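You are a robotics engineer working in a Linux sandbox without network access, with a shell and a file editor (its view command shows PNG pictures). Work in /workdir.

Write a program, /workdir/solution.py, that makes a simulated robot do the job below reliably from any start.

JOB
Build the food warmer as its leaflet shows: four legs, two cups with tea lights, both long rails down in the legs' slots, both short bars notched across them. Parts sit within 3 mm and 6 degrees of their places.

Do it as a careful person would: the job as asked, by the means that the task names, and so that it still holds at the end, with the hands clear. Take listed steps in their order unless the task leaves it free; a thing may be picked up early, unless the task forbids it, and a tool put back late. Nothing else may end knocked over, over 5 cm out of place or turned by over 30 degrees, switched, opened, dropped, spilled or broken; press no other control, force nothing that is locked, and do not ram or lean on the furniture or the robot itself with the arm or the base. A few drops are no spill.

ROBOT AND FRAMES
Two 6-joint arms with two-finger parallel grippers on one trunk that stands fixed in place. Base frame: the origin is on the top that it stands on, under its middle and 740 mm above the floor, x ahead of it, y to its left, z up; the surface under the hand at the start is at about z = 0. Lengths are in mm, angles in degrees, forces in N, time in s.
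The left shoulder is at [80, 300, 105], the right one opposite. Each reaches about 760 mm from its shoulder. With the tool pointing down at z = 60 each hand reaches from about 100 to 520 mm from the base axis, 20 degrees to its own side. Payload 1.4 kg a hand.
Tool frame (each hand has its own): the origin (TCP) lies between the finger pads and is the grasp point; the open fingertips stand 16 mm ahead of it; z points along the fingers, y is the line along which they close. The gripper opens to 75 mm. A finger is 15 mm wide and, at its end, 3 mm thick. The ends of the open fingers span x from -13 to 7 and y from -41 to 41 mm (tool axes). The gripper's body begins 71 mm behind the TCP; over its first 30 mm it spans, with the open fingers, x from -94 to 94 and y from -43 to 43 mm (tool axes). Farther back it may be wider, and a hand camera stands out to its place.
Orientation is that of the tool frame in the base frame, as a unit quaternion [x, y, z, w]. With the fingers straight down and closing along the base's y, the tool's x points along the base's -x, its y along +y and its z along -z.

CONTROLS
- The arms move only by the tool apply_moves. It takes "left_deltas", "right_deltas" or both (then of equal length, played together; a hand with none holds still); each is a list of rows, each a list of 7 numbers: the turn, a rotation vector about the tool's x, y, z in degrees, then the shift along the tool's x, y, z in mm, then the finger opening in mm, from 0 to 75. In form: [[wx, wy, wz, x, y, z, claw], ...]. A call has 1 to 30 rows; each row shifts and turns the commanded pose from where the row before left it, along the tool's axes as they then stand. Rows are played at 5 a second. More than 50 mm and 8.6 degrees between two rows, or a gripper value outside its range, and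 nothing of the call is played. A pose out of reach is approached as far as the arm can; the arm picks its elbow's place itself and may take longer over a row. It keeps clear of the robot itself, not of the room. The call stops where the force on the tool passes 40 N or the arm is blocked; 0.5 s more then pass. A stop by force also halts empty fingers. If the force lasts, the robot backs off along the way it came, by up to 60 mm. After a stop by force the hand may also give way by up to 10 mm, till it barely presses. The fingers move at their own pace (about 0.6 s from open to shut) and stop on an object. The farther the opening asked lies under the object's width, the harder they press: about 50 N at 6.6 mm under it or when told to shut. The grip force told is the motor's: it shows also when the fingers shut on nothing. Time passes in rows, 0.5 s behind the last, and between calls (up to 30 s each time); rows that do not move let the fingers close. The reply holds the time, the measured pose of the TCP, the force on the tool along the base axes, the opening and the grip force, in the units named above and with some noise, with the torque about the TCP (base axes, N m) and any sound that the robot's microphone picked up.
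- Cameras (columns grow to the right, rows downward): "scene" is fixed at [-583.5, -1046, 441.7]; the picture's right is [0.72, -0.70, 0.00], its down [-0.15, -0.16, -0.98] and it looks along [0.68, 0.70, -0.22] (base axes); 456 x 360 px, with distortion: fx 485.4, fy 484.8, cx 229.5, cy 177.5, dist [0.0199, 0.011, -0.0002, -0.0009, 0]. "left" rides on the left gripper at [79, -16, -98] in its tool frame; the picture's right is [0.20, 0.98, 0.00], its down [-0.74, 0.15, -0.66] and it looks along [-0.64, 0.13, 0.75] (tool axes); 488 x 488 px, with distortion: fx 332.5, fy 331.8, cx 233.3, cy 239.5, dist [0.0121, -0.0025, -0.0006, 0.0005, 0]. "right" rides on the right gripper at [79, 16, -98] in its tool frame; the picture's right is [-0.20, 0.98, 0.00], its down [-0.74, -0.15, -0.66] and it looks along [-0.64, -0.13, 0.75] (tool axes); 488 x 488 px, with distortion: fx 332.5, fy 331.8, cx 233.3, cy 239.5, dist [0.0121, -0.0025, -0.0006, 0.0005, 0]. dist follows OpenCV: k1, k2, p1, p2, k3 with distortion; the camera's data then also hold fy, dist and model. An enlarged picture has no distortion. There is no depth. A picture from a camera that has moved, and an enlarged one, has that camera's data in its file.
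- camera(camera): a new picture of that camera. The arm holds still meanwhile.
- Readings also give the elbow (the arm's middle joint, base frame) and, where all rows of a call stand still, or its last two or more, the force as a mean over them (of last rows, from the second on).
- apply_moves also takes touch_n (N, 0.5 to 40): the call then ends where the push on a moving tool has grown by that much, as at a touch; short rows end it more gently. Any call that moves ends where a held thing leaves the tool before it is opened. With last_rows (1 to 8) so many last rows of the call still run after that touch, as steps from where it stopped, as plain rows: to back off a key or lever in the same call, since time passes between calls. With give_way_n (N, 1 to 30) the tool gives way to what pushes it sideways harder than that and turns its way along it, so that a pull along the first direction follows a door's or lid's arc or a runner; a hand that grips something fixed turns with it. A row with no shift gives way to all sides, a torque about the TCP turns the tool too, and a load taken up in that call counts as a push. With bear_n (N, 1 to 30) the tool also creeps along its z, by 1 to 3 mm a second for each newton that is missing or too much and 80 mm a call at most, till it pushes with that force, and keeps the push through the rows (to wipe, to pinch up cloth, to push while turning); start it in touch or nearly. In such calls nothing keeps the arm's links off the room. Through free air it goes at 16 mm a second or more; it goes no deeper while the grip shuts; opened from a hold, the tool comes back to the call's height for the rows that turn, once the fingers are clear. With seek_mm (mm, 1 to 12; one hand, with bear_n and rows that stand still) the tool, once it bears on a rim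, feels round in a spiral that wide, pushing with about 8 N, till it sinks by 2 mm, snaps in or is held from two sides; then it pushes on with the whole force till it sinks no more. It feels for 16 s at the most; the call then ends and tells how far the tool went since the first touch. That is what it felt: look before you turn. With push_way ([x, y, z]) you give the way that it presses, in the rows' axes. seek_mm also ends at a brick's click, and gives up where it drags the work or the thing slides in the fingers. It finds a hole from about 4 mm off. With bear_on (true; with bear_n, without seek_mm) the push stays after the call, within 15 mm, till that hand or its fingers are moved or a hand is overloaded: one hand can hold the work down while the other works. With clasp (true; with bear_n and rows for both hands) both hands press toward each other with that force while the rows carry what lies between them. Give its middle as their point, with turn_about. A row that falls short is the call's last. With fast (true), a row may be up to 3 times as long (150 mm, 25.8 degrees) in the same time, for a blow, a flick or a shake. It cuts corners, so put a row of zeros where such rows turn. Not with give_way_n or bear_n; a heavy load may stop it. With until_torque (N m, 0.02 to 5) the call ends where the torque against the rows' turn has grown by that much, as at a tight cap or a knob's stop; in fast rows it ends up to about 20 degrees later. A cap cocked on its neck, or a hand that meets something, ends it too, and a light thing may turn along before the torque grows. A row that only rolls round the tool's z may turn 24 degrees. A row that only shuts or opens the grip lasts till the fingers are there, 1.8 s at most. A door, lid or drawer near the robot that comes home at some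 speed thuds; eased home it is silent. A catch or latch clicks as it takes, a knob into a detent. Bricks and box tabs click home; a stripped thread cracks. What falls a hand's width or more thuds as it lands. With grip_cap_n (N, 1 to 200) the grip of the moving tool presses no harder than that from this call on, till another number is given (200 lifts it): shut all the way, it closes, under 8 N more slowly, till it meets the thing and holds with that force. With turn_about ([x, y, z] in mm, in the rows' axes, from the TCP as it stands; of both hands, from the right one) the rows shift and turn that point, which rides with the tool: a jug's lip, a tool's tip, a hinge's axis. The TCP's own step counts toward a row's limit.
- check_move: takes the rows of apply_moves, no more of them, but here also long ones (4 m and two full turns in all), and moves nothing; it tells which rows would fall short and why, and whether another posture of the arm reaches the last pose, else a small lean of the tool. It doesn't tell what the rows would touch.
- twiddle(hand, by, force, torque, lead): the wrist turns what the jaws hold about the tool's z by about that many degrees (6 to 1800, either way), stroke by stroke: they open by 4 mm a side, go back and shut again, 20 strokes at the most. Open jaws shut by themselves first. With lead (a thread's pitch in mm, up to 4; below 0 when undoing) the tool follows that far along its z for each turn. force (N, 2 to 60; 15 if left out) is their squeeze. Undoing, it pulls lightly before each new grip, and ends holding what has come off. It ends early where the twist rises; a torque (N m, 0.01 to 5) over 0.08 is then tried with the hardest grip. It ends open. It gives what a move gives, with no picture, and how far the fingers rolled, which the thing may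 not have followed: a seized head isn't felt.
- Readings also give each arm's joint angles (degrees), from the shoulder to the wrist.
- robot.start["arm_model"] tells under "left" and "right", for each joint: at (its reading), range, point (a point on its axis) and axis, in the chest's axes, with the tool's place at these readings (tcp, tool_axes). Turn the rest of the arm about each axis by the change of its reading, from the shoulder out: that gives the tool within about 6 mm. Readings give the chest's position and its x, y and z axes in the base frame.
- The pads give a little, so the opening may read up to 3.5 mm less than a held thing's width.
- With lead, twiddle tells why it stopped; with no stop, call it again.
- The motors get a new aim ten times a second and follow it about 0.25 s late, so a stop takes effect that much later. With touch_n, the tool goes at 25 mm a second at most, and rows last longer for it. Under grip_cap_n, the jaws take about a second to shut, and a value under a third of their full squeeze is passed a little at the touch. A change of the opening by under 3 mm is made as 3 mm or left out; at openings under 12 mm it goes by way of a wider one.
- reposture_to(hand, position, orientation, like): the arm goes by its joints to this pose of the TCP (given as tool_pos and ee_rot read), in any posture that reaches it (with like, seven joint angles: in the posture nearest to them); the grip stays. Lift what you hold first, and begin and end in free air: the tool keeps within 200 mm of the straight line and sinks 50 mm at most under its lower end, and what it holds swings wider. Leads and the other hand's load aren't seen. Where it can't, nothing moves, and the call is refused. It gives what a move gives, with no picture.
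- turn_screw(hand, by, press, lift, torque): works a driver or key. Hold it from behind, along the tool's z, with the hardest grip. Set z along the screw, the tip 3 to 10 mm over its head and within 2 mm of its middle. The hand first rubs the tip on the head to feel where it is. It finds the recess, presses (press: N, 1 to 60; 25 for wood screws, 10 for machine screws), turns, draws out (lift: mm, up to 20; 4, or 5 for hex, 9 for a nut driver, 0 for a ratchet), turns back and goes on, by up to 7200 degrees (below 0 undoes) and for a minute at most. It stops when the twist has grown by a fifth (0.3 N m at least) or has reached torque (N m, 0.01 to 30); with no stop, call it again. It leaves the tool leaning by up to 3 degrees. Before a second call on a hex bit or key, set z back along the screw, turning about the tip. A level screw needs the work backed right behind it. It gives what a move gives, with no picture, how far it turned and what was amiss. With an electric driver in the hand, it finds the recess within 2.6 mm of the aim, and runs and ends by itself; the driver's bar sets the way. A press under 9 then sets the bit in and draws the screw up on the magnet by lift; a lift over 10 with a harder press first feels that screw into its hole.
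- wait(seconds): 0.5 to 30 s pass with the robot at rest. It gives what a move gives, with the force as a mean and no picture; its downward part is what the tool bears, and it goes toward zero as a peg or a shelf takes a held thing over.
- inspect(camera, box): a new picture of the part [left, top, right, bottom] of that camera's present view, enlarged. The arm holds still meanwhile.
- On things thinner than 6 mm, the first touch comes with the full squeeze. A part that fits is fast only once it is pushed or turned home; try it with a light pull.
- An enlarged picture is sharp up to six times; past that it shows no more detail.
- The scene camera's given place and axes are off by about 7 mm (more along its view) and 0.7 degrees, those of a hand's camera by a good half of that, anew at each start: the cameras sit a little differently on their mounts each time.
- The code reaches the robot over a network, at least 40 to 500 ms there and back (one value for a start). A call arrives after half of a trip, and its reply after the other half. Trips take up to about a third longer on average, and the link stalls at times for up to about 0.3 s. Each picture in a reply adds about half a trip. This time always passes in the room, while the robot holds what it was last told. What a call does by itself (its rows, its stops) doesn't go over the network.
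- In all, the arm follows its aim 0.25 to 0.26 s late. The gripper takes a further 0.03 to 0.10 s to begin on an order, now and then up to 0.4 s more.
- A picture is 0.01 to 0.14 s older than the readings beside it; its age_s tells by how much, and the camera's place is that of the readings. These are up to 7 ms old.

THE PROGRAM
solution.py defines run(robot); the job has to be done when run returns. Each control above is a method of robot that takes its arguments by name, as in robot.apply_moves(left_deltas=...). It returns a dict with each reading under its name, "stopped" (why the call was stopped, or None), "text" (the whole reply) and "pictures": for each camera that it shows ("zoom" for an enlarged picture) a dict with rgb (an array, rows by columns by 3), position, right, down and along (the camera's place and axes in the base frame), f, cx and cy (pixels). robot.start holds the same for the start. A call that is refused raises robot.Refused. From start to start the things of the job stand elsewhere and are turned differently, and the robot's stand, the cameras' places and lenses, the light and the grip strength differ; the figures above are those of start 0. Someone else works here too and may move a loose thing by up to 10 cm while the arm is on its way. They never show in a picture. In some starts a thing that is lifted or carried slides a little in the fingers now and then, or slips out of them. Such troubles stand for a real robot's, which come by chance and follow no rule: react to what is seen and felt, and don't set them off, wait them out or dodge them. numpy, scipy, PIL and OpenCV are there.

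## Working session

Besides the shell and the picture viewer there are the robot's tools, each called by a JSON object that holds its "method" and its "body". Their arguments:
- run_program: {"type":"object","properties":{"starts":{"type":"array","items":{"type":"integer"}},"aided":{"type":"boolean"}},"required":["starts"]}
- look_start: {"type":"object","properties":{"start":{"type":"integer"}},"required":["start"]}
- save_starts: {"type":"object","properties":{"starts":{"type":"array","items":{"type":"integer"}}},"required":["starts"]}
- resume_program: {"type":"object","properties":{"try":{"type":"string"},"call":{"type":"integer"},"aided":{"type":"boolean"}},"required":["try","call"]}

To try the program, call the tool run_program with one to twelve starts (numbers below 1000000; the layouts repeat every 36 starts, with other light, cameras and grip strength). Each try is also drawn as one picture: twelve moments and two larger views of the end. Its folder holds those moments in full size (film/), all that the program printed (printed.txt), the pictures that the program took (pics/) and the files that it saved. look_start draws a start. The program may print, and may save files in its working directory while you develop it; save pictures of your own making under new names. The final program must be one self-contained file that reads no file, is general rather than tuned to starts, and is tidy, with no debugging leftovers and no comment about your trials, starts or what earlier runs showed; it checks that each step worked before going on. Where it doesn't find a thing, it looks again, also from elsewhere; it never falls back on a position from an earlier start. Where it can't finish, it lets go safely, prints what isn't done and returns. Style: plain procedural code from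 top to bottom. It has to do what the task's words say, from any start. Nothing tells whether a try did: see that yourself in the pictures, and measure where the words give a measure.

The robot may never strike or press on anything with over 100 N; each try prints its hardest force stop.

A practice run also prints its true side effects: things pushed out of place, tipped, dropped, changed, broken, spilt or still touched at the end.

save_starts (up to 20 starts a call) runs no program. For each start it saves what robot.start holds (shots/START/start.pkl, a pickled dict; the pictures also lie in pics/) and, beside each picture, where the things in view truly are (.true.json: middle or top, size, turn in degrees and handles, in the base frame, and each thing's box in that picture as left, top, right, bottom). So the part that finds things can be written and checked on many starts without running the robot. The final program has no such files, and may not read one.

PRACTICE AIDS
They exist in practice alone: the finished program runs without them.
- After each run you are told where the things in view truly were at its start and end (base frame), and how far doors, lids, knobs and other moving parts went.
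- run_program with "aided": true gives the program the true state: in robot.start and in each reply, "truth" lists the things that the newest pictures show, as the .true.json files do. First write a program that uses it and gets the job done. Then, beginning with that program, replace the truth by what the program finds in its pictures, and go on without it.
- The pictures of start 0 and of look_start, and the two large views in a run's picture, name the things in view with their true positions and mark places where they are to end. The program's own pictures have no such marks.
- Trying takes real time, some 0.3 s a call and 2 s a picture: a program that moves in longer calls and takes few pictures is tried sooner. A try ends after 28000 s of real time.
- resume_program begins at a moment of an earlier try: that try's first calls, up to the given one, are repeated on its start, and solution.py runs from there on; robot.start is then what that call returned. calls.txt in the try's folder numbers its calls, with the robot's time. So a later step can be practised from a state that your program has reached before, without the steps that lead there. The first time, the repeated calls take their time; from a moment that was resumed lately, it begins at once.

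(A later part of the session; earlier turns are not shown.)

```bash
cd /workdir; cat src/g_plan.py src/h_move.py
```

```text
# ---------------------------------------------------------------- planning

# The leaflet's order, with each part's place on the base.
PLACES = ([("cup", shift(x, 0, 13)) for x in (40, -40)] + [("light", shift(x, 0, 18)) for x in (40, -40)]
          + [("leg", shift(x, y, 13)) for x, y in np.multiply(CORNERS, (90, 56))]
          + [("rail", shift(0, y, 82.5)) for y in (56, -56)] + [("bar", shift(x, 0, 82.5) @ turn(2, 90)) for x in (42, -42)])
PLACES_OF = {kind: [place for place, (other, _) in enumerate(PLACES) if other == kind] for kind, _ in PLACES}
# How far above its place a part meets each rim that it has to pass, and at what height it is let go.
GATES = dict(cup=(6.1,), light=(15,), leg=(22,), rail=(14, 4), bar=(24, 11.6))
LET_GO = dict(cup=0, light=3, leg=0, rail=0, bar=0)
# The points of a part at which another kind of part carries it.
BEARINGS = {("light", "cup"): [(0, 0, 0)], ("rail", "leg"): [(90, 0, 8), (-90, 0, 8)], ("bar", "rail"): [(56, 0, 12), (-56, 0, 12)]}
PAD, SPARE, SPOTS = np.array([-2, 0, 9]), 20, (-62, -24, -12, 0, 12, 24, 62)
SYMMETRY = {kind: turn(2, np.arange(0, 360, 15)) if SIZE[kind][3] else HALF_TURN for kind in GATES}


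def grasp(frame, tilt):
    """The tool's pose with its pads at a frame, closing along the frame's y and tilted about it from straight down."""
    return frame @ turn(1, -tilt) @ TOOL_DOWN @ shift(*-PAD)


def tip_grasp(frame, tilt):
    """The same, but with the lowest corner of the fingertips level with the frame."""
    tool = grasp(np.eye(4), tilt)
    return frame @ shift(0, 0, -at(tool, [(7, 0, 16), (-13, 0, 16), (-35, 0, -12)])[:, 2].min()) @ tool


def upright_grasps(kind):
    """The ways to hold a part from above: the tool's pose in its frame, and what speaks against it."""
    found = []
    if kind in ("cup", "light"):
        for tilt in range(-21, 50, 7):
            found.append((tip_grasp(shift(0, 0, 8 if kind == "cup" else 14), tilt), abs(tilt - 12) / 30))
    if kind == "leg":
        for z, yaw, tilt in itertools.product((56, 68), (0, 90), range(-20, 70, 8)):
            found.append((grasp(shift(0, 0, z) @ turn(2, yaw), tilt), abs(tilt - 14) / 30 + (z > 60)))
    if kind in ("rail", "bar"):
        for x, tilt in itertools.product(SPOTS, range(-35, 60, 7)):
            end_unseen = tilt < (SIZE[kind][0] + x - 50) / 2
            found.append((tip_grasp(shift(x, 0, 14), tilt), abs(tilt - 20) / 30 + abs(x + 18) / 30 + 2 * (abs(x) > 30) + 2 * end_unseen))
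    return [np.array(column) for column in zip(*found)]


GRASPS = {kind: upright_grasps(kind) for kind in GATES}


def extent(kind, direction):
    """How thick a part is along a direction of its own frame."""
    half_x, half_y, height, radius = SIZE[kind]
    return np.abs(direction) @ (2 * half_x, 2 * half_y, height) + 2 * radius * norm(direction[:2])


def makeshift_grasps(kind, pose):
    """The ways to pick up a part that has fallen over."""
    up, is_round = pose[2, :3], SIZE[kind][3] > 0
    upturned = is_round and up[2] < -0.7
    along = np.eye(3)[0 if upturned or kind in ("rail", "bar") else 2]
    up = unit(up - along * (up @ along))
    if upturned or not is_round:
        up = np.sign(up) * np.eye(3)[np.abs(up).argmax()]
    level = shift(0, 0, SIZE[kind][2] / 2)
    level[:3, :3] = np.c_[along, np.cross(up, along), up]
    depth = min(extent(kind, up) / 2, 8)
    spots = [0] if is_round else [x for x in SPOTS if abs(x) < extent(kind, along) / 2 - 9]
    found = [(tip_grasp(level @ spin @ shift(x, 0, -share * depth), tilt), abs(tilt - 7) / 30 + abs(x) / 25 + 4 * (1 - share))
             for spin, x, share, tilt in itertools.product(SYMMETRY[kind] if upturned else HALF_TURN, spots, (1, 0.3), range(-49, 50, 7))]
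    return [np.array(column) for column in zip(*found)]


def rested(kind, pose):
    """A measured pose with two likely errors taken out: a small roll about the part's length, and a part sunk into the table."""
    if not SIZE[kind][3] and 40 < tilt_of(pose) < 140:
        axis, centre = 2 if kind == "leg" else 0, shift(0, 0, SIZE[kind][2] / 2)
        roll = (np.degrees(np.arctan2(pose[2, (axis + 2) % 3], pose[2, (axis + 1) % 3])) + 45) % 90 - 45
        pose = pose @ centre @ turn(axis, roll * (abs(roll) < 10)) @ inv(centre)
    return shift(0, 0, max(-lowest(kind, pose), 0)) @ pose


def spare_for(pose):
    """How much wider than a part the fingers open. One that lies may have little room around it, and cannot topple."""
    return SPARE if tilt_of(pose) < 40 else 12


def obstacles(hand, apart_from=None):
    """All that an arm has to keep clear of."""
    base, other = base_pose(), OTHER[hand]
    resting = angles(other) if other in state["held"] else parked(other)
    blocks = [block(np.eye(4), 0, 0, 60, 48), block(turn(1, -14), 0, 0, 700, 30), block(shift(740, 0, 0), 50, 900, 900)]
    blocks += [block(shift(60, 300 * SIDE[arm], 0), 0, 0, 150, radius) for arm, radius in ((hand, 42), (other, 60))]
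    blocks += [block(shift(*point - (0, 0, 40)), 0, 0, 80, 45) for point in arm_balls(other, resting)[0]]
    blocks += [block(true_pose(other, resting) @ shift(0, 0, -170), 95, 55, 186), part_block("base", base)]
    blocks += [block(base @ shift(x, y, 0), 14, 14, 35) for x, y in np.multiply(CORNERS, (90, 56))]
    blocks += [part_block(part["kind"], pose_of(part)) for part in state["parts"]
               if part is not apart_from and part is not state["held"].get(hand)]
    return blocks + state["racks"] + state["fixtures"]


def loose(kind):
    return [part for part in of_kind(kind) if "place" not in part]


def pose_of(part):
    for hand, held in state["held"].items():
        if part is held:
            return true_pose(hand) @ part["in_hand"]
    return base_pose() @ part["on_base"] if "place" in part else part["pose"]


def posture_costs(hand, tools, lift, slack=0):
    """The joint angles for poses of the tool, and what speaks against them. They have to leave room for a lift."""
    joints = readings_for(hand, tools)
    room = np.minimum(joint_room(joints), joint_room(readings_for(hand, lift @ tools))) + slack
    costs = np.where(room > 1, (5 / room.clip(1)) ** 2 + (joints[:, 4] / 50) ** 2 + (joints[:, 5] / 110) ** 2, np.inf)
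    return joints, costs + (-35 - joints[:, 2]).clip(0) / 6


def reach_costs(hand, poses, grasps, opening, blocks, slack=0):
    """What speaks against each grasp of a part, and which of these poses of it suits that grasp best."""
    joints, costs = posture_costs(hand, (poses[:, None] @ grasps).reshape(-1, 4, 4), shift(0, 0, 30), slack)
    good = costs < np.inf
    if good.any():
        gaps, lows = clearance(hand, joints[good], hand_balls(hand, opening), blocks)
        body = lows[:, :BODY_BALLS].min(1)
        gaps = np.minimum(gaps, np.minimum(body - 6, lows.min(1) + 5)) + 1.5 * slack
        costs[good] += np.where(gaps > 2, 20 / gaps.clip(1) + (40 - body).clip(0) / 8, np.inf)
    costs = costs.reshape(len(poses), -1)
    return costs.min(0), poses[costs.argmin(0)]


def seat_of(place):
    """A place's pose on the base, moved along with the parts that carry it."""
    kind, seat = PLACES[place]
    spots, moves = [], []
    for part in on_warmer():
        nominal = PLACES[part["place"]][1]
        for spot in at(seat, BEARINGS.get((kind, part["kind"]), np.zeros((0, 3)))):
            if distance(spot, part_block(part["kind"], nominal)) < 5:
                spots.append(spot)
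                moves.append(at(part["on_base"] @ inv(nominal), spot) - spot)
    if not spots:
        return seat
    moves = np.array(moves) @ seat[:3, :3]
    spread = at(inv(seat), spots)[:, 0]
    return seat @ shift(*moves.mean(0)[:2], 0) @ turn(2, np.degrees(spread @ moves[:, 1] / (spread @ spread + 1)))


def place_costs(hand, part, place, grasps, slack=0):
    kind = part["kind"]
    poses = shift(0, 0, 1.6 * LET_GO[kind]) @ base_pose() @ seat_of(place) @ SYMMETRY[kind]
    costs, poses = reach_costs(hand, poses, grasps, extent(kind, grasps[0, :3, 1]) + 10, obstacles(hand, part), slack)
    return np.where(np.abs(grasps[:, 2, 1]) < 0.3, costs, np.inf), shift(0, 0, -1.6 * LET_GO[kind]) @ poses


def ball_gaps(first, first_sizes, second, second_sizes):
    """How near two sets of balls come to each other, for each of many positions."""
    return (norm(first[..., None, :] - second[..., None, :, :], axis=-1) - first_sizes[:, None] - second_sizes).min((-1, -2))


def hand_over_plan(giver, part, in_hand, wishes):
    """The cost of passing a part to the other hand in the air, the giver's joint angles and the taker's grasp.
    The wishes tell what speaks against each upright grasp for the taker."""
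    kind, taker, random = part["kind"], OTHER[giver], state["random"]
    grasps = (SYMMETRY[kind][:, None] @ GRASPS[kind][0]).reshape(-1, 4, 4)
    own, other = hand_balls(giver, extent(kind, in_hand[1, :3]) + 6), hand_balls(taker, extent(kind, grasps[0, :3, 1]) + SPARE)
    gaps = np.min([ball_gaps(at(in_hand @ shift(0, 0, up) @ grasps, other[:, :3]), other[:, 3], own[:, :3], own[:, 3])
                   for up in (0, 25)], 0)
    costs = np.where(gaps > 3, np.tile(wishes, len(SYMMETRY[kind])) + 30 / gaps.clip(1), np.inf)
    chosen = np.argsort(costs)[:40]
    poses = shift(*random.uniform((200, -90, 150), (430, 90, 320), (2000, 3)).T)
    poses[:, :3, :3] = Rotation.from_quat(random.normal(size=(2000, 4))).as_matrix()
    poses = poses[poses[:, 2, 2] > -0.2]
    giving, giver_costs = posture_costs(giver, poses @ inv(in_hand), np.eye(4))
    poses, giving, giver_costs = (values[giver_costs < 8] for values in (poses, giving, giver_costs))
    lifts = np.repeat(shift(*60 * poses[:, :3, 2].T), len(chosen), 0)
    taking, totals = posture_costs(taker, (poses[:, None] @ grasps[chosen]).reshape(-1, 4, 4), lifts)
    totals += (giver_costs[:, None] + costs[chosen]).ravel()
    fixed = [part_block(thing["kind"], pose_of(thing)) for thing in state["parts"] if thing is not part] + state["fixtures"]
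    for index in np.argsort(totals)[:min(60, (totals < np.inf).sum())]:
        arms = [(giver, giving[index // len(chosen)], own), (taker, taking[index], other)]
        links_apart = ball_gaps(*arm_balls(*arms[0][:2]), *arm_balls(*arms[1][:2]))
        clear = [clearance(hand, joints[None], balls, fixed) for hand, joints, balls in arms]
        if links_apart > 60 and all(gaps[0] > 30 and lows.min() > 70 for gaps, lows in clear):
            return totals[index], arms[0][1], grasps[chosen[index % len(chosen)]]
    return np.inf, None, None


def taker_wishes(hand, part, places):
    grasps, drawbacks = GRASPS[part["kind"]]
    return drawbacks + np.min([place_costs(hand, part, place, grasps)[0] for place in places], 0).clip(max=30)


def choose_job(places):
    """The part, hand, pose of the part and grasp that suit the most awkward of these places best, and that place.
    Where no hand can bring a part there by itself, the job is one that allows for a hand-over."""
    kind = PLACES[places[0]][0]
    jobs, detours = {place: [] for place in places}, []
    in_the_way = [part for part in loose(kind) if distance(middle(kind, part["pose"]), block(base_pose(), 112, 80, 150)) < 5]
    for part, hand in itertools.product(in_the_way or loose(kind), SIDE):
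        part["pose"] = rested(kind, part["pose"])
        upright = tilt_of(part["pose"]) < 40
        grasps, drawbacks = GRASPS[kind] if upright else makeshift_grasps(kind, part["pose"])
        costs, poses = reach_costs(hand, part["pose"] @ (SYMMETRY[kind] if upright else np.eye(4)[None]), grasps,
                                   extent(kind, grasps[0, :3, 1]) + spare_for(part["pose"]), obstacles(hand, part))
        costs += drawbacks + part.get("failures", 0) * state["random"].uniform(1, 3, len(costs))
        detours += [(costs[i], part, hand, poses[i], grasps[i], places[0]) for i in np.argsort(costs)[:40] if costs[i] < np.inf]
        for place in places:
            total = costs + place_costs(hand, part, place, grasps)[0]
            best = total.argmin()
            if total[best] < 30:
                jobs[place].append((total[best], part, hand, poses[best], grasps[best], place))
    best = [min(found, key=lambda job: job[0]) for found in jobs.values() if found]
    dbg.say("jobs", kind, [(job[2], job[5], round(job[0], 1)) for job in best])  #DBG
    if best:
        return max(best, key=lambda job: job[0])[1:]
    for cost, part, hand, pose, tool, place in sorted(detours, key=lambda job: job[0]):
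        cost += hand_over_plan(hand, part, inv(tool), taker_wishes(OTHER[hand], part, places))[0]
        best += [(cost, part, hand, pose, tool, place)] * int(cost < np.inf)
        if len(best) == 12:
            break
    dbg.say("detours", [(job[2], round(job[0], 1)) for job in best])  #DBG
    return min(best, key=lambda job: job[0])[1:] if best else None


def drag_plans(hand, part):
    """Ways to drag a part to where it can be gripped: the cost, hand, part, the tool's pose on the part, and the shift."""
    kind, pose, blocks = part["kind"], part["pose"], obstacles(hand, part)
    balls, ends = part_balls(kind, pose), np.concatenate([rim(length, 0, 16) for length in (35, 65, 100)])
    swept = balls[:, :3] + ends[:, None, None] * np.linspace(0, 1, 9)[:, None, None]
    gaps = np.min([distance(swept, other) - balls[:, 3] for other in blocks], 0).min(-1)
    centre = middle(kind, pose)[:2]
    top = shift(*centre, balls[norm(balls[:, :2] - centre, axis=1) < 18, 2:].sum(1).max())
    presses = np.array([tip_grasp(top @ turn(2, yaw), tilt) for yaw in range(0, 360, 30) for tilt in range(-14, 43, 14)])
    grasps, plans = GRASPS[kind][0] if tilt_of(pose) < 40 else makeshift_grasps(kind, pose)[0], []
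    for end in ends[gaps.min(1) > min(gaps[0, 0], 3) - 3]:
        way = shift(*end)
        costs = sum(reach_costs(hand, moved[None], presses, 0, blocks)[0] for moved in (np.eye(4), way))
        grip = min(reach_costs(either, (way @ pose)[None], grasps, extent(kind, grasps[0, :3, 1]) + 30,
                               obstacles(either, part))[0].min() for either in SIDE)
        if costs.min() + grip < np.inf:
            plans.append((costs.min() + grip + norm(end) / 20, hand, part, inv(pose) @ presses[costs.argmin()], way))
    return plans


# ---------------------------------------------------------------- moving

JOINT_SETS = np.array(list(itertools.product((0, 1), repeat=6)))[1:]
SCATTER = np.array([0.12, 0.2, 0.28, 0.2, 0.13, 0.15])


def between(hand, start, end, stride):
    """Joint angles from start to end, in rows of at most that length."""
    poses = forward(hand, np.linspace(start, end, 11))
    steps = untwist(inv(poses[:-1]) @ poses[1:])
    count = max(norm(steps[:, :3], axis=1).max() / stride, norm(steps[:, 3:], axis=1).max() / 8) * 10
    return list(np.linspace(start, end, int(count) + 2)[1:])


def play(hand, path, claw=None, rest=0, **options):
    """Leads an arm's aim through a list of joint angles and then rests for some rows."""
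    claw = state["claw"][hand] = state["claw"][hand] if claw is None else float(np.clip(claw, 0, 75))
    aims = [state["aim"][hand]]
    for joints in path:
        aims += between(hand, aims[-1], np.clip(joints, LOWEST, HIGHEST), 40)
    aims += aims[-1:] * rest
    poses = forward(hand, np.array(aims))
    rows = [[*step[3:], *step[:3], claw] for step in untwist(inv(poses[:-1]) @ poses[1:]).tolist()]
    for first in range(0, len(rows), 30):
        state["aim"][hand] = aims[min(first + 30, len(rows))]
        reply = note(state["robot"].apply_moves(**{hand + "_deltas": rows[first:first + 30]}, **options))
        if reply["stopped"] or "out of reach" in reply["text"] or np.abs(state["aim"][hand] - state["joints"][hand]).max() > 8:
            state["aim"][hand], state["sag"][hand] = state["joints"][hand], SAG
            state["adrift"].add(hand)
            raise RuntimeError(f"the {hand} arm did not get through: {reply['stopped'] or 'it fell short'}")


def sag_and_drag(hand, joints):
    """For each row of joint angles: how far the aim has to lie off to bear the weight, and how much more to overcome friction."""
    reach = np.mean([norm(frame[:, :2, 3] - (60, 300 * SIDE[hand]), axis=1) for frame in links(hand, joints)[:3]], 0)
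    strain = 1 + np.outer(reach / 350 - 0.73, np.eye(6)[1])
    load = LOAD_SAG[state["held"][hand]["kind"]] if hand in state["held"] else 0
    return (state["sag"][hand] + load) * strain, state["drag"][hand] * strain


def lead(hand, path, free=True, rest=2, **options):
    """Takes the joints through these angles. The aim runs ahead of each moving joint by what its friction takes,
    and in free air that amount is learnt from where the joint comes to rest."""
    start, path = state["joints"][hand], np.r_[[angles(hand)], path]
    sag, drag = sag_and_drag(hand, path)
    moving, ways = np.ptp(path, axis=0) > 0.04, np.sign(np.diff(path, axis=0))
    resting = start + sag[0] + np.clip(state["aim"][hand] - start - sag[0], -0.6 * drag[0], 0.6 * drag[0])
    aims = np.r_[[start + sag[0] + 0.8 * ways[0] * drag[0]], path[1:] + sag[1:] + ways * (drag[1:] + BACKLASH)]
    play(hand, np.where(moving, aims, resting), rest=rest, **options)
    dbg.led(hand, path, moving, ways[-1], free)  #DBG
    if free:
        stuck = np.abs(state["joints"][hand] - start) < 0.3 * np.abs(path[-1] - path[0])
        miss = (state["aim"][hand] - state["joints"][hand] - sag[-1] - ways[-1] * (drag[-1] - 0.2 * stuck)) * moving
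        state["sag"][hand] = np.clip(state["sag"][hand] + 0.3 * miss.clip(-1, 1), SAG - 2, SAG + 2)
        state["drag"][hand] = np.clip(state["drag"][hand] + 0.1 * miss * ways[-1], 0.6 * DRAG, 1.5 * DRAG)


def glide(hand, target, stride=10, **options):
    """Moves the tool straight to a pose."""
    start = true_pose(hand)
    step = untwist(inv(start) @ target)
    path = readings_for(hand, start @ twist(np.linspace(0, 1, int(norm(step[:3]) / stride) + 2)[:, None] * step))
    lead(hand, path[1:], **options)


def slopes_of(hand, joints, carried):
    """How a frame that the tool carries moves in its own axes for one degree of each joint."""
    poses = true_pose(hand, joints + np.r_[np.zeros((1, 6)), 0.1 * np.eye(6)]) @ carried
    return untwist(inv(poses[0]) @ poses[1:]).T / 0.1


def settle(hand, goal, weights, tries=16):
    """Brings the joints so near to a goal that the weighted error is about one, unless something is in the way. Each joint
    that moves adds some scatter, so each step takes the set of joints that promises most, or all where none promises much."""
    square, sag = weights.T @ weights, state["sag"][hand]
    for tried in range(tries):
        error = weights @ (goal - angles(hand))
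        if norm(error) < 1 + 0.5 * tried / tries:
            break
        steps = np.array([np.linalg.solve(square * np.outer(used, used) + 0.02 * np.eye(6), used * (error @ weights))
                          for used in JOINT_SETS])
        costs = norm(error - steps @ weights.T, axis=1) ** 2 + (JOINT_SETS * SCATTER ** 2 + 0.02 * steps ** 2) @ np.diag(square)
        in_vain = costs.min() > max(0.75 * error @ error, 1.7) and tried < tries / 2
        lead(hand, [angles(hand) + steps[-1 if in_vain else costs.argmin()]])
        if np.abs(state["sag"][hand] - sag).max() > 1:
            state["sag"][hand] = sag
            dbg.say("BLOCKED", hand)  #DBG
            break
    dbg.say("settle", tried, weights @ (goal - angles(hand)))  #DBG


def load_balls(hand, opening):
    """Balls that fill a hand and what it holds."""
    balls = hand_balls(hand, opening)
    if hand in state["held"]:
        part = state["held"][hand]
        balls = np.r_[balls, part_balls(part["kind"], part["in_hand"])]
    return balls


def travel(hand, goal, claw=None):
    """Takes an arm up, across and down to these joint angles, by the lowest way that is well clear of everything."""
    balls, blocks = load_balls(hand, max(state["opening"][hand], claw or 0)), obstacles(hand)
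    ladders, heights = [raised(hand, joints, np.arange(0, 300, 15)) for joints in (angles(hand), goal)], []
    for ladder in ladders:
        gaps, lows = clearance(hand, ladder, balls, blocks)
        heights.append(lows.min(1)[np.minimum.accumulate(gaps) > min(gaps[0], 10) - 15])
    routes = []
    for fold, level in itertools.product((False, True), range(45, 260, 25)):
        up, down = (ladder[:np.argmax(height >= min(level, height.max())) + 1] for ladder, height in zip(ladders, heights))
        corners = [up[-1]] + [np.r_[end[-1][0], parked(hand)[1:]] for end in (up, down) if fold] + [down[-1]]
        gaps, lows = clearance(hand, np.concatenate([np.linspace(a, b, 16) for a, b in zip(corners, corners[1:])]), balls, blocks)
        routes.append((min(gaps.min(), lows.min(), 30), up[1:], corners[1:], down[-2::-1]))
        if routes[-1][0] == 30:
            break
    gap, up, across, down = max(routes, key=lambda route: route[0])
    dbg.say("travel", hand, "gap", gap, len(up), len(across), len(down), goal)  #DBG
    if len(up):
        lead(hand, up, free=False, rest=0)
    lead(hand, across, free=False, claw=claw)
    if len(down):
        lead(hand, down)


def parked(hand):
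    return mirrored(hand, (60, *FOLDED))


def park(hand):
    if hand in state["adrift"] or np.abs(angles(hand) - parked(hand)).max() > 5:
        travel(hand, parked(hand))
        anchor(hand)


def anchor(hand):
    """Ties the aim of a parked arm to the robot's own, since rows only ever tell changes."""
    pose = forward(hand, parked(hand))
    state["adrift"].discard(hand)
    try:
        note(state["robot"].reposture_to(hand=hand, position=pose[:3, 3].tolist(),
                                         orientation=Rotation.from_matrix(pose[:3, :3]).as_quat().tolist()))
        state["aim"][hand], state["sag"][hand] = parked(hand), SAG
    except state["robot"].Refused:
        play(hand, [parked(hand)])


def viewpoints(hand, target, near, far, count, floor=40, across=None):
    """Up to so many different postures from which a hand's camera sees a point from about so far:
    from above, or at a slant across a given direction."""
    tilt, lean, roll, reach = state["random"].uniform((-15, -45, -130, near), (60, 45, 130, far), (4000, 4)).T
    swing = np.degrees(np.arctan2(target[1] - 300 * SIDE[hand], target[0] - 60))
    turns = turn(2, swing) @ turn(1, -tilt) @ turn(0, lean) @ turn(2, roll) @ TOOL_DOWN
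    sights = at(turns @ state["mount"][hand], reach[:, None, None] * unit(np.array([0, -0.35, 1])))[:, 0]
    joints = readings_for(hand, shift(*(target - sights).T) @ turns)
    rays = unit(sights - (turns @ state["mount"][hand])[:, :3, 3])
    slant = np.degrees(np.arccos(-rays[:, 2]))
    costs = (reach - near) / 100 + ((slant / 45) ** 2 if across is None else (slant / 15 - 3) ** 2 + 12 * (rays @ across) ** 2)
    good = (joint_room(joints) > 5) & (slant < 60)
    good &= np.cumsum(good) < 600
    if good.any():
        gaps, lows = clearance(hand, joints[good], load_balls(hand, 75), obstacles(hand))
        good[good] = (gaps > 35) & (lows.min(1) > floor)
    joints, costs, chosen = joints[good], costs[good], []
    while len(chosen) < min(count, len(joints)):
        apart = np.min([norm(joints - other, axis=1) for other in chosen] + [np.full(len(joints), 120)], axis=0)
        chosen.append(joints[np.argmax(apart / 30 - costs)])
    return chosen
```

```bash
cd /workdir; cat src/i_look.py
```

```text
# ---------------------------------------------------------------- looking

FOLDED, STRETCHED = (-36, 8, 81, -24, -108), (-12, -18, 76, -36, -108)
SWEEP = [(swing, *STRETCHED) for swing in (-25, 5, 35, 65, 95)] + [(swing, *FOLDED) for swing in (125, 90, 55, 20, -15, -48)]
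# Poses in which a part may be taken for what it seemed to be.
ALIKE = {kind: [np.eye(4), shift(0, 0, SIZE[kind][2]) @ turn(0, 180)] for kind in GATES}
ALIKE["leg"] += [pose @ turn(2, 90) for pose in ALIKE["leg"]]
# The share of its edges by which a part is known.
ENOUGH = dict(cup=0.42, light=0.3, leg=0.4, rail=0.42, bar=0.42)


def mirrored(hand, joints):
    return np.array(joints, float) * (1 if hand == "left" else np.array([-1, 1, 1, 1, -1, -1]))


def rise(hand):
    """Lifts a hand straight up out of unknown surroundings, and parks it."""
    play(hand, raised(hand, angles(hand), np.arange(20, max(290 - true_pose(hand)[2, 3], 21), 30)))
    play(hand, [parked(hand)])
    anchor(hand)


def sweep(hand, openings):
    """Pictures from high above of all that lies around an arm. The fingers hide other spots as their opening changes."""
    park(hand)
    views = []
    for posture, claw in zip(SWEEP, itertools.cycle(openings)):
        play(hand, [mirrored(hand, posture)], None if hand in state["held"] else claw, rest=3)
        views.append(photo(hand))
    play(hand, [parked(hand)])
    return views


def on_warmer():
    return [part for part in state["parts"] if "place" in part]


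def warmer_shape(apart_from=None):
    """The shape of the base with all that sits in it."""
    edges, solids = [SHAPES["base"][0]], list(SHAPES["base"][1])
    for part in on_warmer():
        if part is not apart_from:
            own, pose = SHAPES[part["kind"]][0], part["on_base"]
            edges.append(np.c_[at(pose, own[:, :3]), at(pose, own[:, 3:6]), own[:, 6], own[:, 7:] @ pose[:3, :3].T])
            solids += placed(SHAPES[part["kind"]][1], pose)
    return np.concatenate(edges), solids


def solids_near(point, apart_from=None):
    """The solids of base, parts and holding fingers that may hide something at this point."""
    near = [(part["kind"], pose_of(part)) for part in state["parts"] if part is not apart_from] + [("base", base_pose())]
    solids = [solid for kind, pose in near if distance(point, part_block(kind, pose)) < 130 for solid in placed(SHAPES[kind][1], pose)]
    return solids + [solid for hand in state["held"] for solid in placed(finger_shape(state["opening"][hand])[1], true_pose(hand))]


def see_base(views, others=(), apart_from=None):
    """Where the base lies as judged from the arm's present posture, or None. The calibration learns from it."""
    fits = []
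    for widening in (1, 9):
        fits.append(fit(views, warmer_shape(apart_from), [base_pose()], widening * base_doubt(views[0]), others))
        if fits[0][2] > 0.55:
            break
    seen, covariance, share = max(fits, key=lambda result: result[2])
    if share < 0.35:
        return None
    in_camera = inv(views[0]["pose"]) @ seen
    learn_from_base(views[0], seen, covariance)
    return [locate_view(view) for view in views][0]["pose"] @ in_camera


def find_base(views):
    """Looks for the base anywhere in these views, and tells whether it was found."""
    before = state["errors"][36:].copy(), state["doubts"].copy()
    for _, patch in patches(from_above(views, (DARK, GREY), (13,)), 112, 80)[:4]:
        state["errors"][36:] = *patch[:2, 3], before[0][2] + (yaw_of(patch) - before[0][2] + 90) % 180 - 90
        state["doubts"][36:], state["doubts"][:, 36:] = 0, 0
        state["doubts"][36:, 36:] = np.diag([15, 15, 4]) ** 2
        if any(see_base([view]) is not None for view in best_views(views, "base", base_pose())[:3]):
            return True
    state["errors"][36:], state["doubts"] = before
    return False


def look_from(hand, postures):
    views = []
    for joints in postures:
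        travel(hand, joints)
        views.append(photo(hand))
    return views


def calibrate(hand, views):
    """Learns an arm's errors from the base, seen in the given views and from further postures."""
    for view in best_views(views, "base", base_pose())[:4]:
        see_base([locate_view(view)])
    target = base_pose()[:3, 3]
    for joints in viewpoints(hand, target, 240, 480, 6, floor=150) or viewpoints(hand, target, 480, 700, 4, floor=150):
        views += look_from(hand, [joints])
        see_base(views[-1:])
    park(hand)


def survey():
    """Calibrates both arms and finds the base, the parts and what else stands around."""
    for hand in SIDE:
        rise(hand)
    views = {hand: sweep(hand, (75, 75, 10)) for hand in SIDE}
    for hand in SIDE:
        calibrate_mount(hand, [view for view in views[hand] if view["opening"] > 70])
        views[hand] = [locate_view(view) for view in views[hand]]
    if not any(find_base(views[hand] or sweep(hand, (10, 75))) for hand in SIDE):
        raise RuntimeError("the base was not found")
    state["fixtures"] = leaflet_blocks(views["left"] + views["right"])
    for hand in SIDE:
        calibrate(hand, views[hand])
    views = [locate_view(view) for hand in SIDE for view in views[hand]]
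    for kind in GATES:
        find(kind, views, strays=False)
    dbg.parts()  #DBG
    state["racks"] = [block(shift(*part["pose"][:2, 3], 0) @ turn(2, yaw_of(part["pose"])), 24, 24, 28) for part in loose("leg")
                      if tilt_of(part["pose"]) < 20]
    edge_y = min(at(part["pose"], [(x * SIZE[part["kind"]][0], 0, 0) for x in (1, -1)])[:, 1].min() for part in state["parts"]) - 65
    state["fixtures"] = leaflet_blocks(views) + [block(shift(500, edge_y - 300, 0), 170, 300, 215),
                                                 block(shift(300, edge_y - 300, 0), 100, 300, 80)]
    dbg.keep(views)  #DBG


def seen_points(view, kind, pose):
    return at(pose, edge_points(view, SHAPES[kind], pose, view["gripper"], 4)[0])


def look_at(hand, kind, pose):
    """A picture, and an enlarged one of the part at this pose and of what lies just under it."""
    view = photo(hand)
    points = seen_points(view, kind, pose)
    return [view] + ([close_up(view, np.r_[points, points - (0, 0, 10)], 16)] if len(points) else [])


def sight(hand, part, spread):
    """Measures a loose part that should be in sight, within about so many mm of where it was."""
    kind, pose = part["kind"], part["pose"]
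    others = solids_near(middle(kind, pose), part)
    view = photo(hand)
    yaw = 0.1 if SIZE[kind][3] else spread * min(30 / SIZE[kind][0], 1)
    centre = shift(*middle(kind, pose) - pose[:3, 3]) @ pose
    frame = inv(pose) @ shift(*centre[:3, 3])
    pose, _, share = fit([view], SHAPES[kind], [pose], doubt((spread, spread, spread / 2, 1.5, 1.5, yaw), frame), others)
    points = seen_points(view, kind, pose)
    if len(points):
        views = [view, close_up(view, points)]
        covariance = doubt((1.5, 1.5, 2, 1.5, 1.5, min(yaw, 3)), frame)
        pose, _, share = fit(views, SHAPES[kind], pose @ np.array(ALIKE[kind]), covariance, others)
    dbg.say("sight", share, dbg.off(kind, pose))  #DBG
    if share < ENOUGH[kind]:
        if not state["held"]:
            forget(part)
        raise RuntimeError(f"a {kind} is no longer where it was")
    part["pose"] = pose


def forget(part):
    """Drops a loose part from the list, and remembers where to look for it."""
    state["last_seen"][part["kind"]] = middle(part["kind"], part["pose"])
    state["given_up"].append((part["kind"], middle(part["kind"], part["pose"])))
    state["parts"] = [other for other in state["parts"] if other is not part]


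def see_held(hand, views):
    """Measures how the part lies in the hand. It can only have slid and turned between the pads."""
    part = state["held"][hand]
    kind, tool = part["kind"], views[0]["tool"]
    views = [dict(view, pose=views[0]["pose"], gripper=views[0]["gripper"]) for view in views]
    pads, gripped = tool @ shift(*PAD), shift(*-PAD) @ inv(part["grasp"])
    x, _, z, _, angle, _ = untwist(shift(*-PAD - part["bias"]) @ part["in_hand"] @ inv(gripped))
    slid, others = shift(x, 0, z) @ turn(1, angle) @ gripped, solids_near(tool[:3, 3], part)
    pose, _, share = fit(views, SHAPES[kind], [pads @ slid], doubt((1.5, 0.4, 1.5, 0.6, 2, 0.6), inv(slid)), others)
    if share < 0.64:
        down = -pads[2, :3] * (1, 0, 1)
        guesses = [pads @ shift(*way * down) @ turn(1, angle) @ slid for way in (0, 12, 24) for angle in (0, -18, 18)]
        pose, _, share = fit(views, SHAPES[kind], [pose] + guesses, doubt((5, 0.4, 5, 0.6, 8, 0.6), inv(slid)), others)
        dbg.say("SLID", kind, share, untwist(inv(pads) @ pose @ inv(gripped)))  #DBG
    if share < 0.5:
        raise RuntimeError(f"the {kind} has moved in the hand")
    part["in_hand"] = shift(*part["bias"]) @ inv(tool) @ pose


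def measure(hand):
    """Measures the held part, and gives the pose of the base under it."""
    part = state["held"][hand]
    views = look_at(hand, part["kind"], pose_of(part))
    see_held(hand, views)
    base = see_base(views, placed(SHAPES[part["kind"]][1], pose_of(part)))
    if base is None:
        state["last_seen"]["base"] = base_pose()[:3, 3]
        raise RuntimeError("the base is no longer where it was")
    return base


def look_for(kind):
    """Looks for a thing around where it was last seen, and then everywhere."""
    spot = state["last_seen"].pop(kind, base_pose()[:3, 3]) * (1, 1, 0)
    views = []
    for hand, everywhere in itertools.product(sorted(SIDE, key=lambda hand: -SIDE[hand] * spot[1]), (False, True)):
        park(OTHER[hand])
        views += sweep(hand, (10, 75, 75)) if everywhere else look_from(hand, viewpoints(hand, spot, 240, 450, 4, floor=150))
        dbg.looked(kind, views)  #DBG
        if kind == "base" and views and find_base(views):
            return
        if kind != "base":
            find(kind, [locate_view(view) for view in views], strays=True)
            dbg.parts()  #DBG
            if not missing(kind):
                return
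```

```bash
cd /workdir; cat src/j_work.py
```

```text
# ---------------------------------------------------------------- taking and putting

# How well a part has to be lined up over a rim, and how far it can be off once it sits: along and about x, y and z.
LEEWAY = dict(cup=(0.6, 0.6, 2, 2, 2, 20), light=(0.8, 0.8, 2, 2.5, 2.5, 20), leg=(0.6, 0.6, 2, 1.5, 1.5, 1.7),
              rail=(1.4, 0.7, 2, 2, 0.8, 0.4), bar=(1, 1, 2, 2, 1.2, 0.8))
PLAY = dict(cup=(0.6, 0.6, 0.3, 0.3, 0.3, 0.1), light=(1.2, 1.2, 0.3, 0.3, 0.3, 0.1), leg=(0.4, 0.4, 0.15, 0.2, 0.2, 1),
            rail=(0.8, 0.5, 0.2, 2, 0.1, 0.3), bar=(0.8, 0.8, 0.2, 2, 0.15, 0.5))
GRIP = dict(cup=25, light=15, leg=200, rail=200, bar=200)
HOVER, UP, PATIENCE = 4.5, np.array([0, 0, 1.0]), 30
RUBS = ((0, 0), (2.5, 0), (-2.5, 0), (0, 2.5), (0, -2.5))


def line_up(hand, tool, leeway, tries=16):
    """Settles the tool at a pose, judged by the error at its pads."""
    goal = readings_for(hand, tool)
    settle(hand, goal, slopes_of(hand, goal, shift(*PAD)) / np.c_[[2, 1.2, 1.5, 1.5, 3, 1.5]] / leeway, tries)


def approach(hand, part, grasp, opening, way=UP):
    """Brings a hand over a part and measures that from near by. Tells whether it lies as was planned for."""
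    kind, planned = part["kind"], part["pose"]
    tool = planned @ grasp
    over = middle(kind, planned) @ way + min(extent(kind, way @ planned[:3, :3]), SIZE[kind][2] + 25) / 2 + 10
    over -= (at(tool, hand_balls(hand, opening)[BODY_BALLS:, :3]) @ way).min()
    stands = [shift(*way * (max(over + back * tool[:3, 2] @ way, 0) + up)) @ tool @ shift(0, 0, -back)
              for up in (0, 30) for back in (70, 45, 20)]
    joints = readings_for(hand, np.array(stands))
    gaps = clearance(hand, joints, hand_balls(hand, 75), obstacles(hand, part))[0]
    travel(hand, joints[np.argmax(np.minimum(gaps, 12) + 3 * np.minimum(joint_room(joints), 0))].clip(LOWEST, HIGHEST), 75)
    for spread in (8, 2):
        sight(hand, part, spread)
        change = untwist(inv(planned) @ part["pose"])
        if norm(change[:3]) > 35 or norm(change[3:]) > 15:
            return False
        if spread == 8:
            glide(hand, shift(*over * way) @ part["pose"] @ grasp, claw=opening)
    line_up(hand, shift(*over * way) @ part["pose"] @ grasp, 2)
    return True


def take(hand, part, grasp):
    """Picks a part up, or takes it from the other hand."""
    kind, offered = part["kind"], OTHER[hand] in state["held"]
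    width, way = extent(kind, grasp[:3, 1]), part["pose"][:3, 2] if offered else UP
    if not approach(hand, part, grasp, width + (SPARE if offered else spare_for(part["pose"])), way):
        return
    tool = part["pose"] @ grasp
    glide(hand, shift(*way) @ tool, 6)
    line_up(hand, tool, 1, 8)
    if norm(at(true_pose(hand), PAD) - at(tool, PAD)) > 5:
        glide(hand, shift(*way * 40) @ true_pose(hand), 6, free=False)
        raise RuntimeError(f"something is in the way to a {kind}")
    relax(hand, claw=0, rest=6, grip_cap_n=GRIP[kind])
    dbg.say("gripped", kind, state["opening"][hand])  #DBG
    if not -4 < state["opening"][hand] - width < 2.5:
        withdraw(hand, max(width, state["opening"][hand]), way * 40)
        raise RuntimeError(f"the fingers missed a {kind}")
    state["held"] = {hand: part}
    part.update(in_hand=inv(grasp), grasp=grasp, width=width, bias=np.zeros(3), tries=0)
    if not offered:
        part["origin"] = part["pose"]
        glide(hand, shift(0, 0, 35) @ true_pose(hand), 4, free=False)


def drag(kind):
    """Drags a part that no hand can get around into the open, by pressing the fingertips on it."""
    plans = [plan for part, hand in itertools.product(loose(kind), SIDE) for plan in drag_plans(hand, part)]
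    if not plans:
        for part in loose(kind):
            forget(part)
        raise RuntimeError(f"no {kind} is within reach")
    _, hand, part, press, way = min(plans, key=lambda plan: plan[0] + state["random"].uniform(0, 2))
    dbg.say("DRAG", kind, hand, way[:3, 3])  #DBG
    park(OTHER[hand])
    if approach(hand, part, press, 0):
        tool = shift(0, 0, -9) @ part["pose"] @ press
        glide(hand, tool, 4, free=False)
        glide(hand, way @ tool, 4, free=False)
        glide(hand, shift(0, 0, 40) @ true_pose(hand), 6, free=False)
        part["pose"] = way @ part["pose"]


def holds(hand):
    return -4 < state["opening"][hand] - state["held"][hand]["width"] < 2.5


def relax(hand, **options):
    """Takes the push out of an arm without moving it."""
    play(hand, state["joints"][hand] + sag_and_drag(hand, angles(hand)[None])[0], **options)


def withdraw(hand, width, way):
    """Opens the fingers a little and draws them away."""
    relax(hand, rest=1)
    play(hand, [], claw=width + 12, rest=4)
    glide(hand, shift(*way) @ true_pose(hand), 6, free=False)


def let_go(hand):
    part = state["held"][hand]
    part["pose"] = pose_of(part)
    del state["held"][hand]
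    withdraw(hand, part["width"], UP * (50 if part["kind"] == "leg" else 30))


def put_back(hand):
    """Lets go of a part where it was picked up."""
    part = state["held"][hand]
    tool = part["origin"] @ inv(part["in_hand"])
    travel(hand, readings_for(hand, shift(0, 0, 45) @ tool).clip(LOWEST, HIGHEST))
    glide(hand, tool, 4, free=False)
    let_go(hand)


def hand_over(giver, places):
    """Passes the held part to the other hand, which takes it the right way up."""
    part, taker = state["held"][giver], OTHER[giver]
    park(taker)
    _, joints, grasp = hand_over_plan(giver, part, part["in_hand"], taker_wishes(taker, part, places))
    if joints is None:
        put_back(giver)
        raise RuntimeError(f"a {part['kind']} cannot be brought to its place as it was held")
    travel(giver, joints)
    see_held(giver, look_at(giver, part["kind"], pose_of(part)))
    part["pose"], width = pose_of(part), part["width"]
    attempt(take, taker, part, grasp)
    empty = giver if taker in state["held"] else taker
    if empty == giver:
        withdraw(giver, width, -60 * true_pose(giver)[:3, 2])
    else:
        glide(taker, true_pose(taker) @ shift(0, 0, -50), 6, free=False)
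    park(empty)


def height_over(hand, seat):
    """How far the higher end of the held part is above its seat."""
    part = state["held"][hand]
    reach = 0.8 * SIZE[part["kind"]][0]
    return at(inv(seat) @ pose_of(part), [(reach, 0, 0), (-reach, 0, 0)])[:, 2].max()


def stroke_model(hand, seat, gate):
    """The joint angles from which the shoulder alone would swing the held part into a gate, and the weights of their errors."""
    part = state["held"][hand]
    goal = readings_for(hand, seat @ shift(0, 0, gate) @ inv(part["in_hand"]))
    slopes = slopes_of(hand, goal, part["in_hand"])
    shoulder = np.eye(6)[1] / slopes[2, 1]
    weights = slopes - np.outer((slopes @ shoulder) * (1, 1, 0, 1, 1, 1), slopes[2])
    return goal + HOVER * shoulder, weights / np.array(LEEWAY[part["kind"]])[:, None], shoulder


def pass_gate(hand, base, seat, gate):
    """Lines the held part up over a rim and swings it in. Gives the base's pose as last measured, or None if it would not line up."""
    goal, weights, shoulder = stroke_model(hand, base @ seat, gate)
    for _ in range(4):
        if norm(weights @ (angles(hand) - goal)) > 7 and gate == GATES[state["held"][hand]["kind"]][0]:
            glide(hand, true_pose(hand, goal + 13 * shoulder), 6)
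            settle(hand, goal + 10 * shoulder, weights / 3.5, 5)
        settle(hand, goal, weights)
        base = measure(hand)
        goal, weights, shoulder = stroke_model(hand, base @ seat, gate)
        dbg.say("hover", weights @ (angles(hand) - goal))  #DBG
        if norm(weights @ (angles(hand) - goal)) < 1.6:
            break
    if norm(weights @ (angles(hand) - goal)) > 4:
        return None
    for push in (3, 6):
        if height_over(hand, base @ seat) > gate - 2:
            lead(hand, [angles(hand) - (height_over(hand, base @ seat) - gate + push) * shoulder], free=False)
            dbg.say("stroke", untwist(inv(base @ seat) @ pose_of(state["held"][hand])))  #DBG
    return base


def lower(hand, seat, low_enough):
    """Leads the held part down to its seat, and rubs it about where it comes to a stand too high."""
    part = state["held"][hand]
    height, end, stands = height_over(hand, seat), LET_GO[part["kind"]], 0
    while height > end + 1 and stands < (len(RUBS) if height > low_enough else 1):
        glide(hand, seat @ shift(*RUBS[stands], max(height - 8, end - 3)) @ inv(part["in_hand"]), 3, free=False)
        height, last = height_over(hand, seat), height
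        stands = 0 if height < last - 2 else stands + 1
        dbg.say("down", stands, untwist(inv(seat) @ pose_of(part)))  #DBG


def seat_for(hand, place):
    """The pose on the base in which a hand can bring its part to a place, or None."""
    part = state["held"][hand]
    costs, seats = place_costs(hand, part, place, inv(part["in_hand"])[None], slack=3)
    return inv(base_pose()) @ seats[0] if costs[0] < np.inf else None


def put(hand, place):
    """Sets the held part into its place and checks that it sits."""
    part = state["held"][hand]
    kind, seat = part["kind"], seat_for(hand, place)
    gate, low_enough = GATES[kind][0], min(GATES[kind][-1] - 2, 6)
    park(OTHER[hand])
    entry = readings_for(hand, base_pose() @ seat @ shift(0, 0, gate) @ inv(part["in_hand"])).clip(LOWEST, HIGHEST)
    travel(hand, raised(hand, entry, [70 if kind == "leg" else 40])[0])
    state["doubts"][36:, 36:] += np.diag([0.5, 0.5, 0.2]) ** 2
    base = measure(hand)
    for _ in range(4):
        if seat_for(hand, place) is None:
            return
        base = pass_gate(hand, base, seat, gate)
        if base is None:
            break
        lower(hand, base @ seat, low_enough)
        base = measure(hand)
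        height = height_over(hand, base @ seat)
        dbg.say("PASSED", kind, gate, "height", height, untwist(inv(base @ seat) @ pose_of(part)))  #DBG
        if norm((inv(base @ seat) @ pose_of(part))[:2, 3]) > 4.5:
            break
        if height < low_enough:
            let_go(hand)
            glide(hand, true_pose(hand) @ shift(0, 0, -25), claw=75, free=False)
            return check(hand, part, place)
        gate = min(GATES[kind], key=lambda gate: abs(gate - height))
        if abs(gate - height) < 4:
            # It stands on the rim, which tells how far it was misjudged along the line of sight.
            ray = true_pose(hand)[:3, :3] @ (part["in_hand"][:3, 3] - state["mount"][hand][:3, 3])
            correction = 0.7 * (gate - height) * ray / min(ray[2], -0.6 * norm(ray)) @ true_pose(hand)[:3, :3]
            part.update(bias=part["bias"] + correction, in_hand=shift(*correction) @ part["in_hand"])
        glide(hand, shift(0, 0, gate + HOVER - height) @ true_pose(hand), 3, free=False)
    raise RuntimeError(f"a {kind} does not go in")


def judge(views, part, place):
    """The pose on the base of a part that sits in this place. If it does not, gives None and measures it as loose."""
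    kind, nominal = PLACES[place]
    base = see_base(views, placed(SHAPES[kind][1], base_pose() @ nominal))
    if base is None:
        return None
    seat, others = base @ seat_of(place), solids_near(at(base, nominal[:3, 3]), part)
    pose, _, share = fit(views, SHAPES[kind], [seat], doubt(PLAY[kind]), others)
    guesses = [seat @ shift(0, 0, gate) for gate in GATES[kind]] + [seat @ other for other in ALIKE[kind][1:]] + [part["pose"]]
    free, _, free_share = fit(views, SHAPES[kind], guesses, doubt((2, 2, 2, 3, 2, 0.1 if SIZE[kind][3] else 2)), others)
    off = untwist(inv(base @ nominal) @ pose)
    dbg.say("CHECK", kind, share, off, "free", free_share, untwist(inv(base @ nominal) @ free))  #DBG
    rise = abs(off[2]) + 0.8 * SIZE[kind][0] * abs(np.radians(off[4]))
    turned = tilt_of(free) > 45 or kind == "leg" and abs(free[:3, 0] @ seat[:3, 0]) < 0.7
    if share > max(0.5, free_share - (0.02 if turned else 0.06)) and norm(off[:2]) < 3 and rise < 2 and abs(off[3]) < 6:
        return nominal @ twist(off * (1, 1, 0, kind in ("rail", "bar"), 0, not SIZE[kind][3]))
    part.update(pose=free, share=free_share)


def check(hand, part, place):
    """Looks whether a part sits in its place, from the side too if it is flat or in doubt. Then it counts as part of the warmer."""
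    kind, nominal = PLACES[place]
    part["share"] = 0
    on_base = judge(look_at(hand, kind, base_pose() @ nominal), part, place)
    if on_base is None or kind in ("rail", "bar"):
        target = base_pose() @ nominal
        for joints in viewpoints(hand, middle(kind, target), 170, 300, 2, floor=60, across=target[:3, 0]):
            travel(hand, joints)
            before, on_base = on_base, judge(look_at(hand, kind, target), part, place)
            if (before is None) == (on_base is None):
                break
    if on_base is None:
        if part["share"] < 0.55:
            forget(part)
        raise RuntimeError(f"a {kind} does not sit in its place")
    part.update(place=place, on_base=on_base)


def open_places():
    """The places of the first kind of part that is not complete."""
    places = [place for place in range(len(PLACES)) if all(part["place"] != place for part in on_warmer())]
    return [place for place in places if PLACES[place][0] == PLACES[places[0]][0]]


def bring(hand, places):
    """Takes the held part to the place it was meant for or to another, passes it on, or puts it back for a new grip."""
    part = state["held"][hand]
    part["tries"] += 1
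    if part["tries"] > 3:
        return put_back(hand)
    for place in sorted(places, key=lambda place: place != part["meant_for"]):
        if seat_for(hand, place) is not None:
            return put(hand, place)
    hand_over(hand, places)


def after_slip(hand, places):
    """Looks whether a part that left the fingers has dropped into its place. Otherwise it has to be found anew."""
    part = state["held"][hand]
    part["pose"] = pose_of(part)
    del state["held"][hand]
    park(hand)
    target = middle(part["kind"], part["pose"])
    for place in places:
        if norm((target - at(base_pose(), PLACES[place][1][:3, 3]))[:2]) < 25:
            for joints in viewpoints(hand, target, 170, 350, 1, floor=60):
                travel(hand, joints, 75)
                return check(hand, part, place)
    forget(part)


def next_step(places):
    kind = PLACES[places[0]][0]
    for hand in state["held"]:
        if not holds(hand):
            return after_slip(hand, places)
    for hand in list(state["adrift"]):
        park(hand)
    if "base" in state["last_seen"]:
        return look_for("base")
    for hand in state["held"]:
        return bring(hand, places)
    if missing(kind):
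        look_for(kind)
    job = choose_job(places)
    if job is None:
        return drag(kind)
    part, hand, part["pose"], grasp, part["meant_for"] = job
    part["failures"] = part.get("failures", 0) + 1
    park(OTHER[hand])
    take(hand, part, grasp)


def attempt(step, *arguments):
    """Runs a step, and tells of any trouble."""
    try:
        step(*arguments)
    except (RuntimeError, state["robot"].Refused) as trouble:
        print(trouble)
        dbg.say("TROUBLE", trouble)  #DBG


def work():
    steps = 0
    while open_places() and steps < PATIENCE:
        dbg.checkpoint()  #DBG
        done = len(on_warmer())
        attempt(next_step, open_places())
        steps = 0 if len(on_warmer()) > done else steps + 1
    for hand in SIDE:
        if hand in state["held"]:
            attempt(put_back, hand)
        if hand in state["held"]:
            attempt(let_go, hand)
        attempt(park, hand)
    left_over = [kind for place, (kind, _) in enumerate(PLACES) if all(part["place"] != place for part in on_warmer())]
    print("Not in place: " + ", ".join(left_over) if left_over else "The food warmer is built.")


def run(robot):
    begin(robot)
    survey()
    work()
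```

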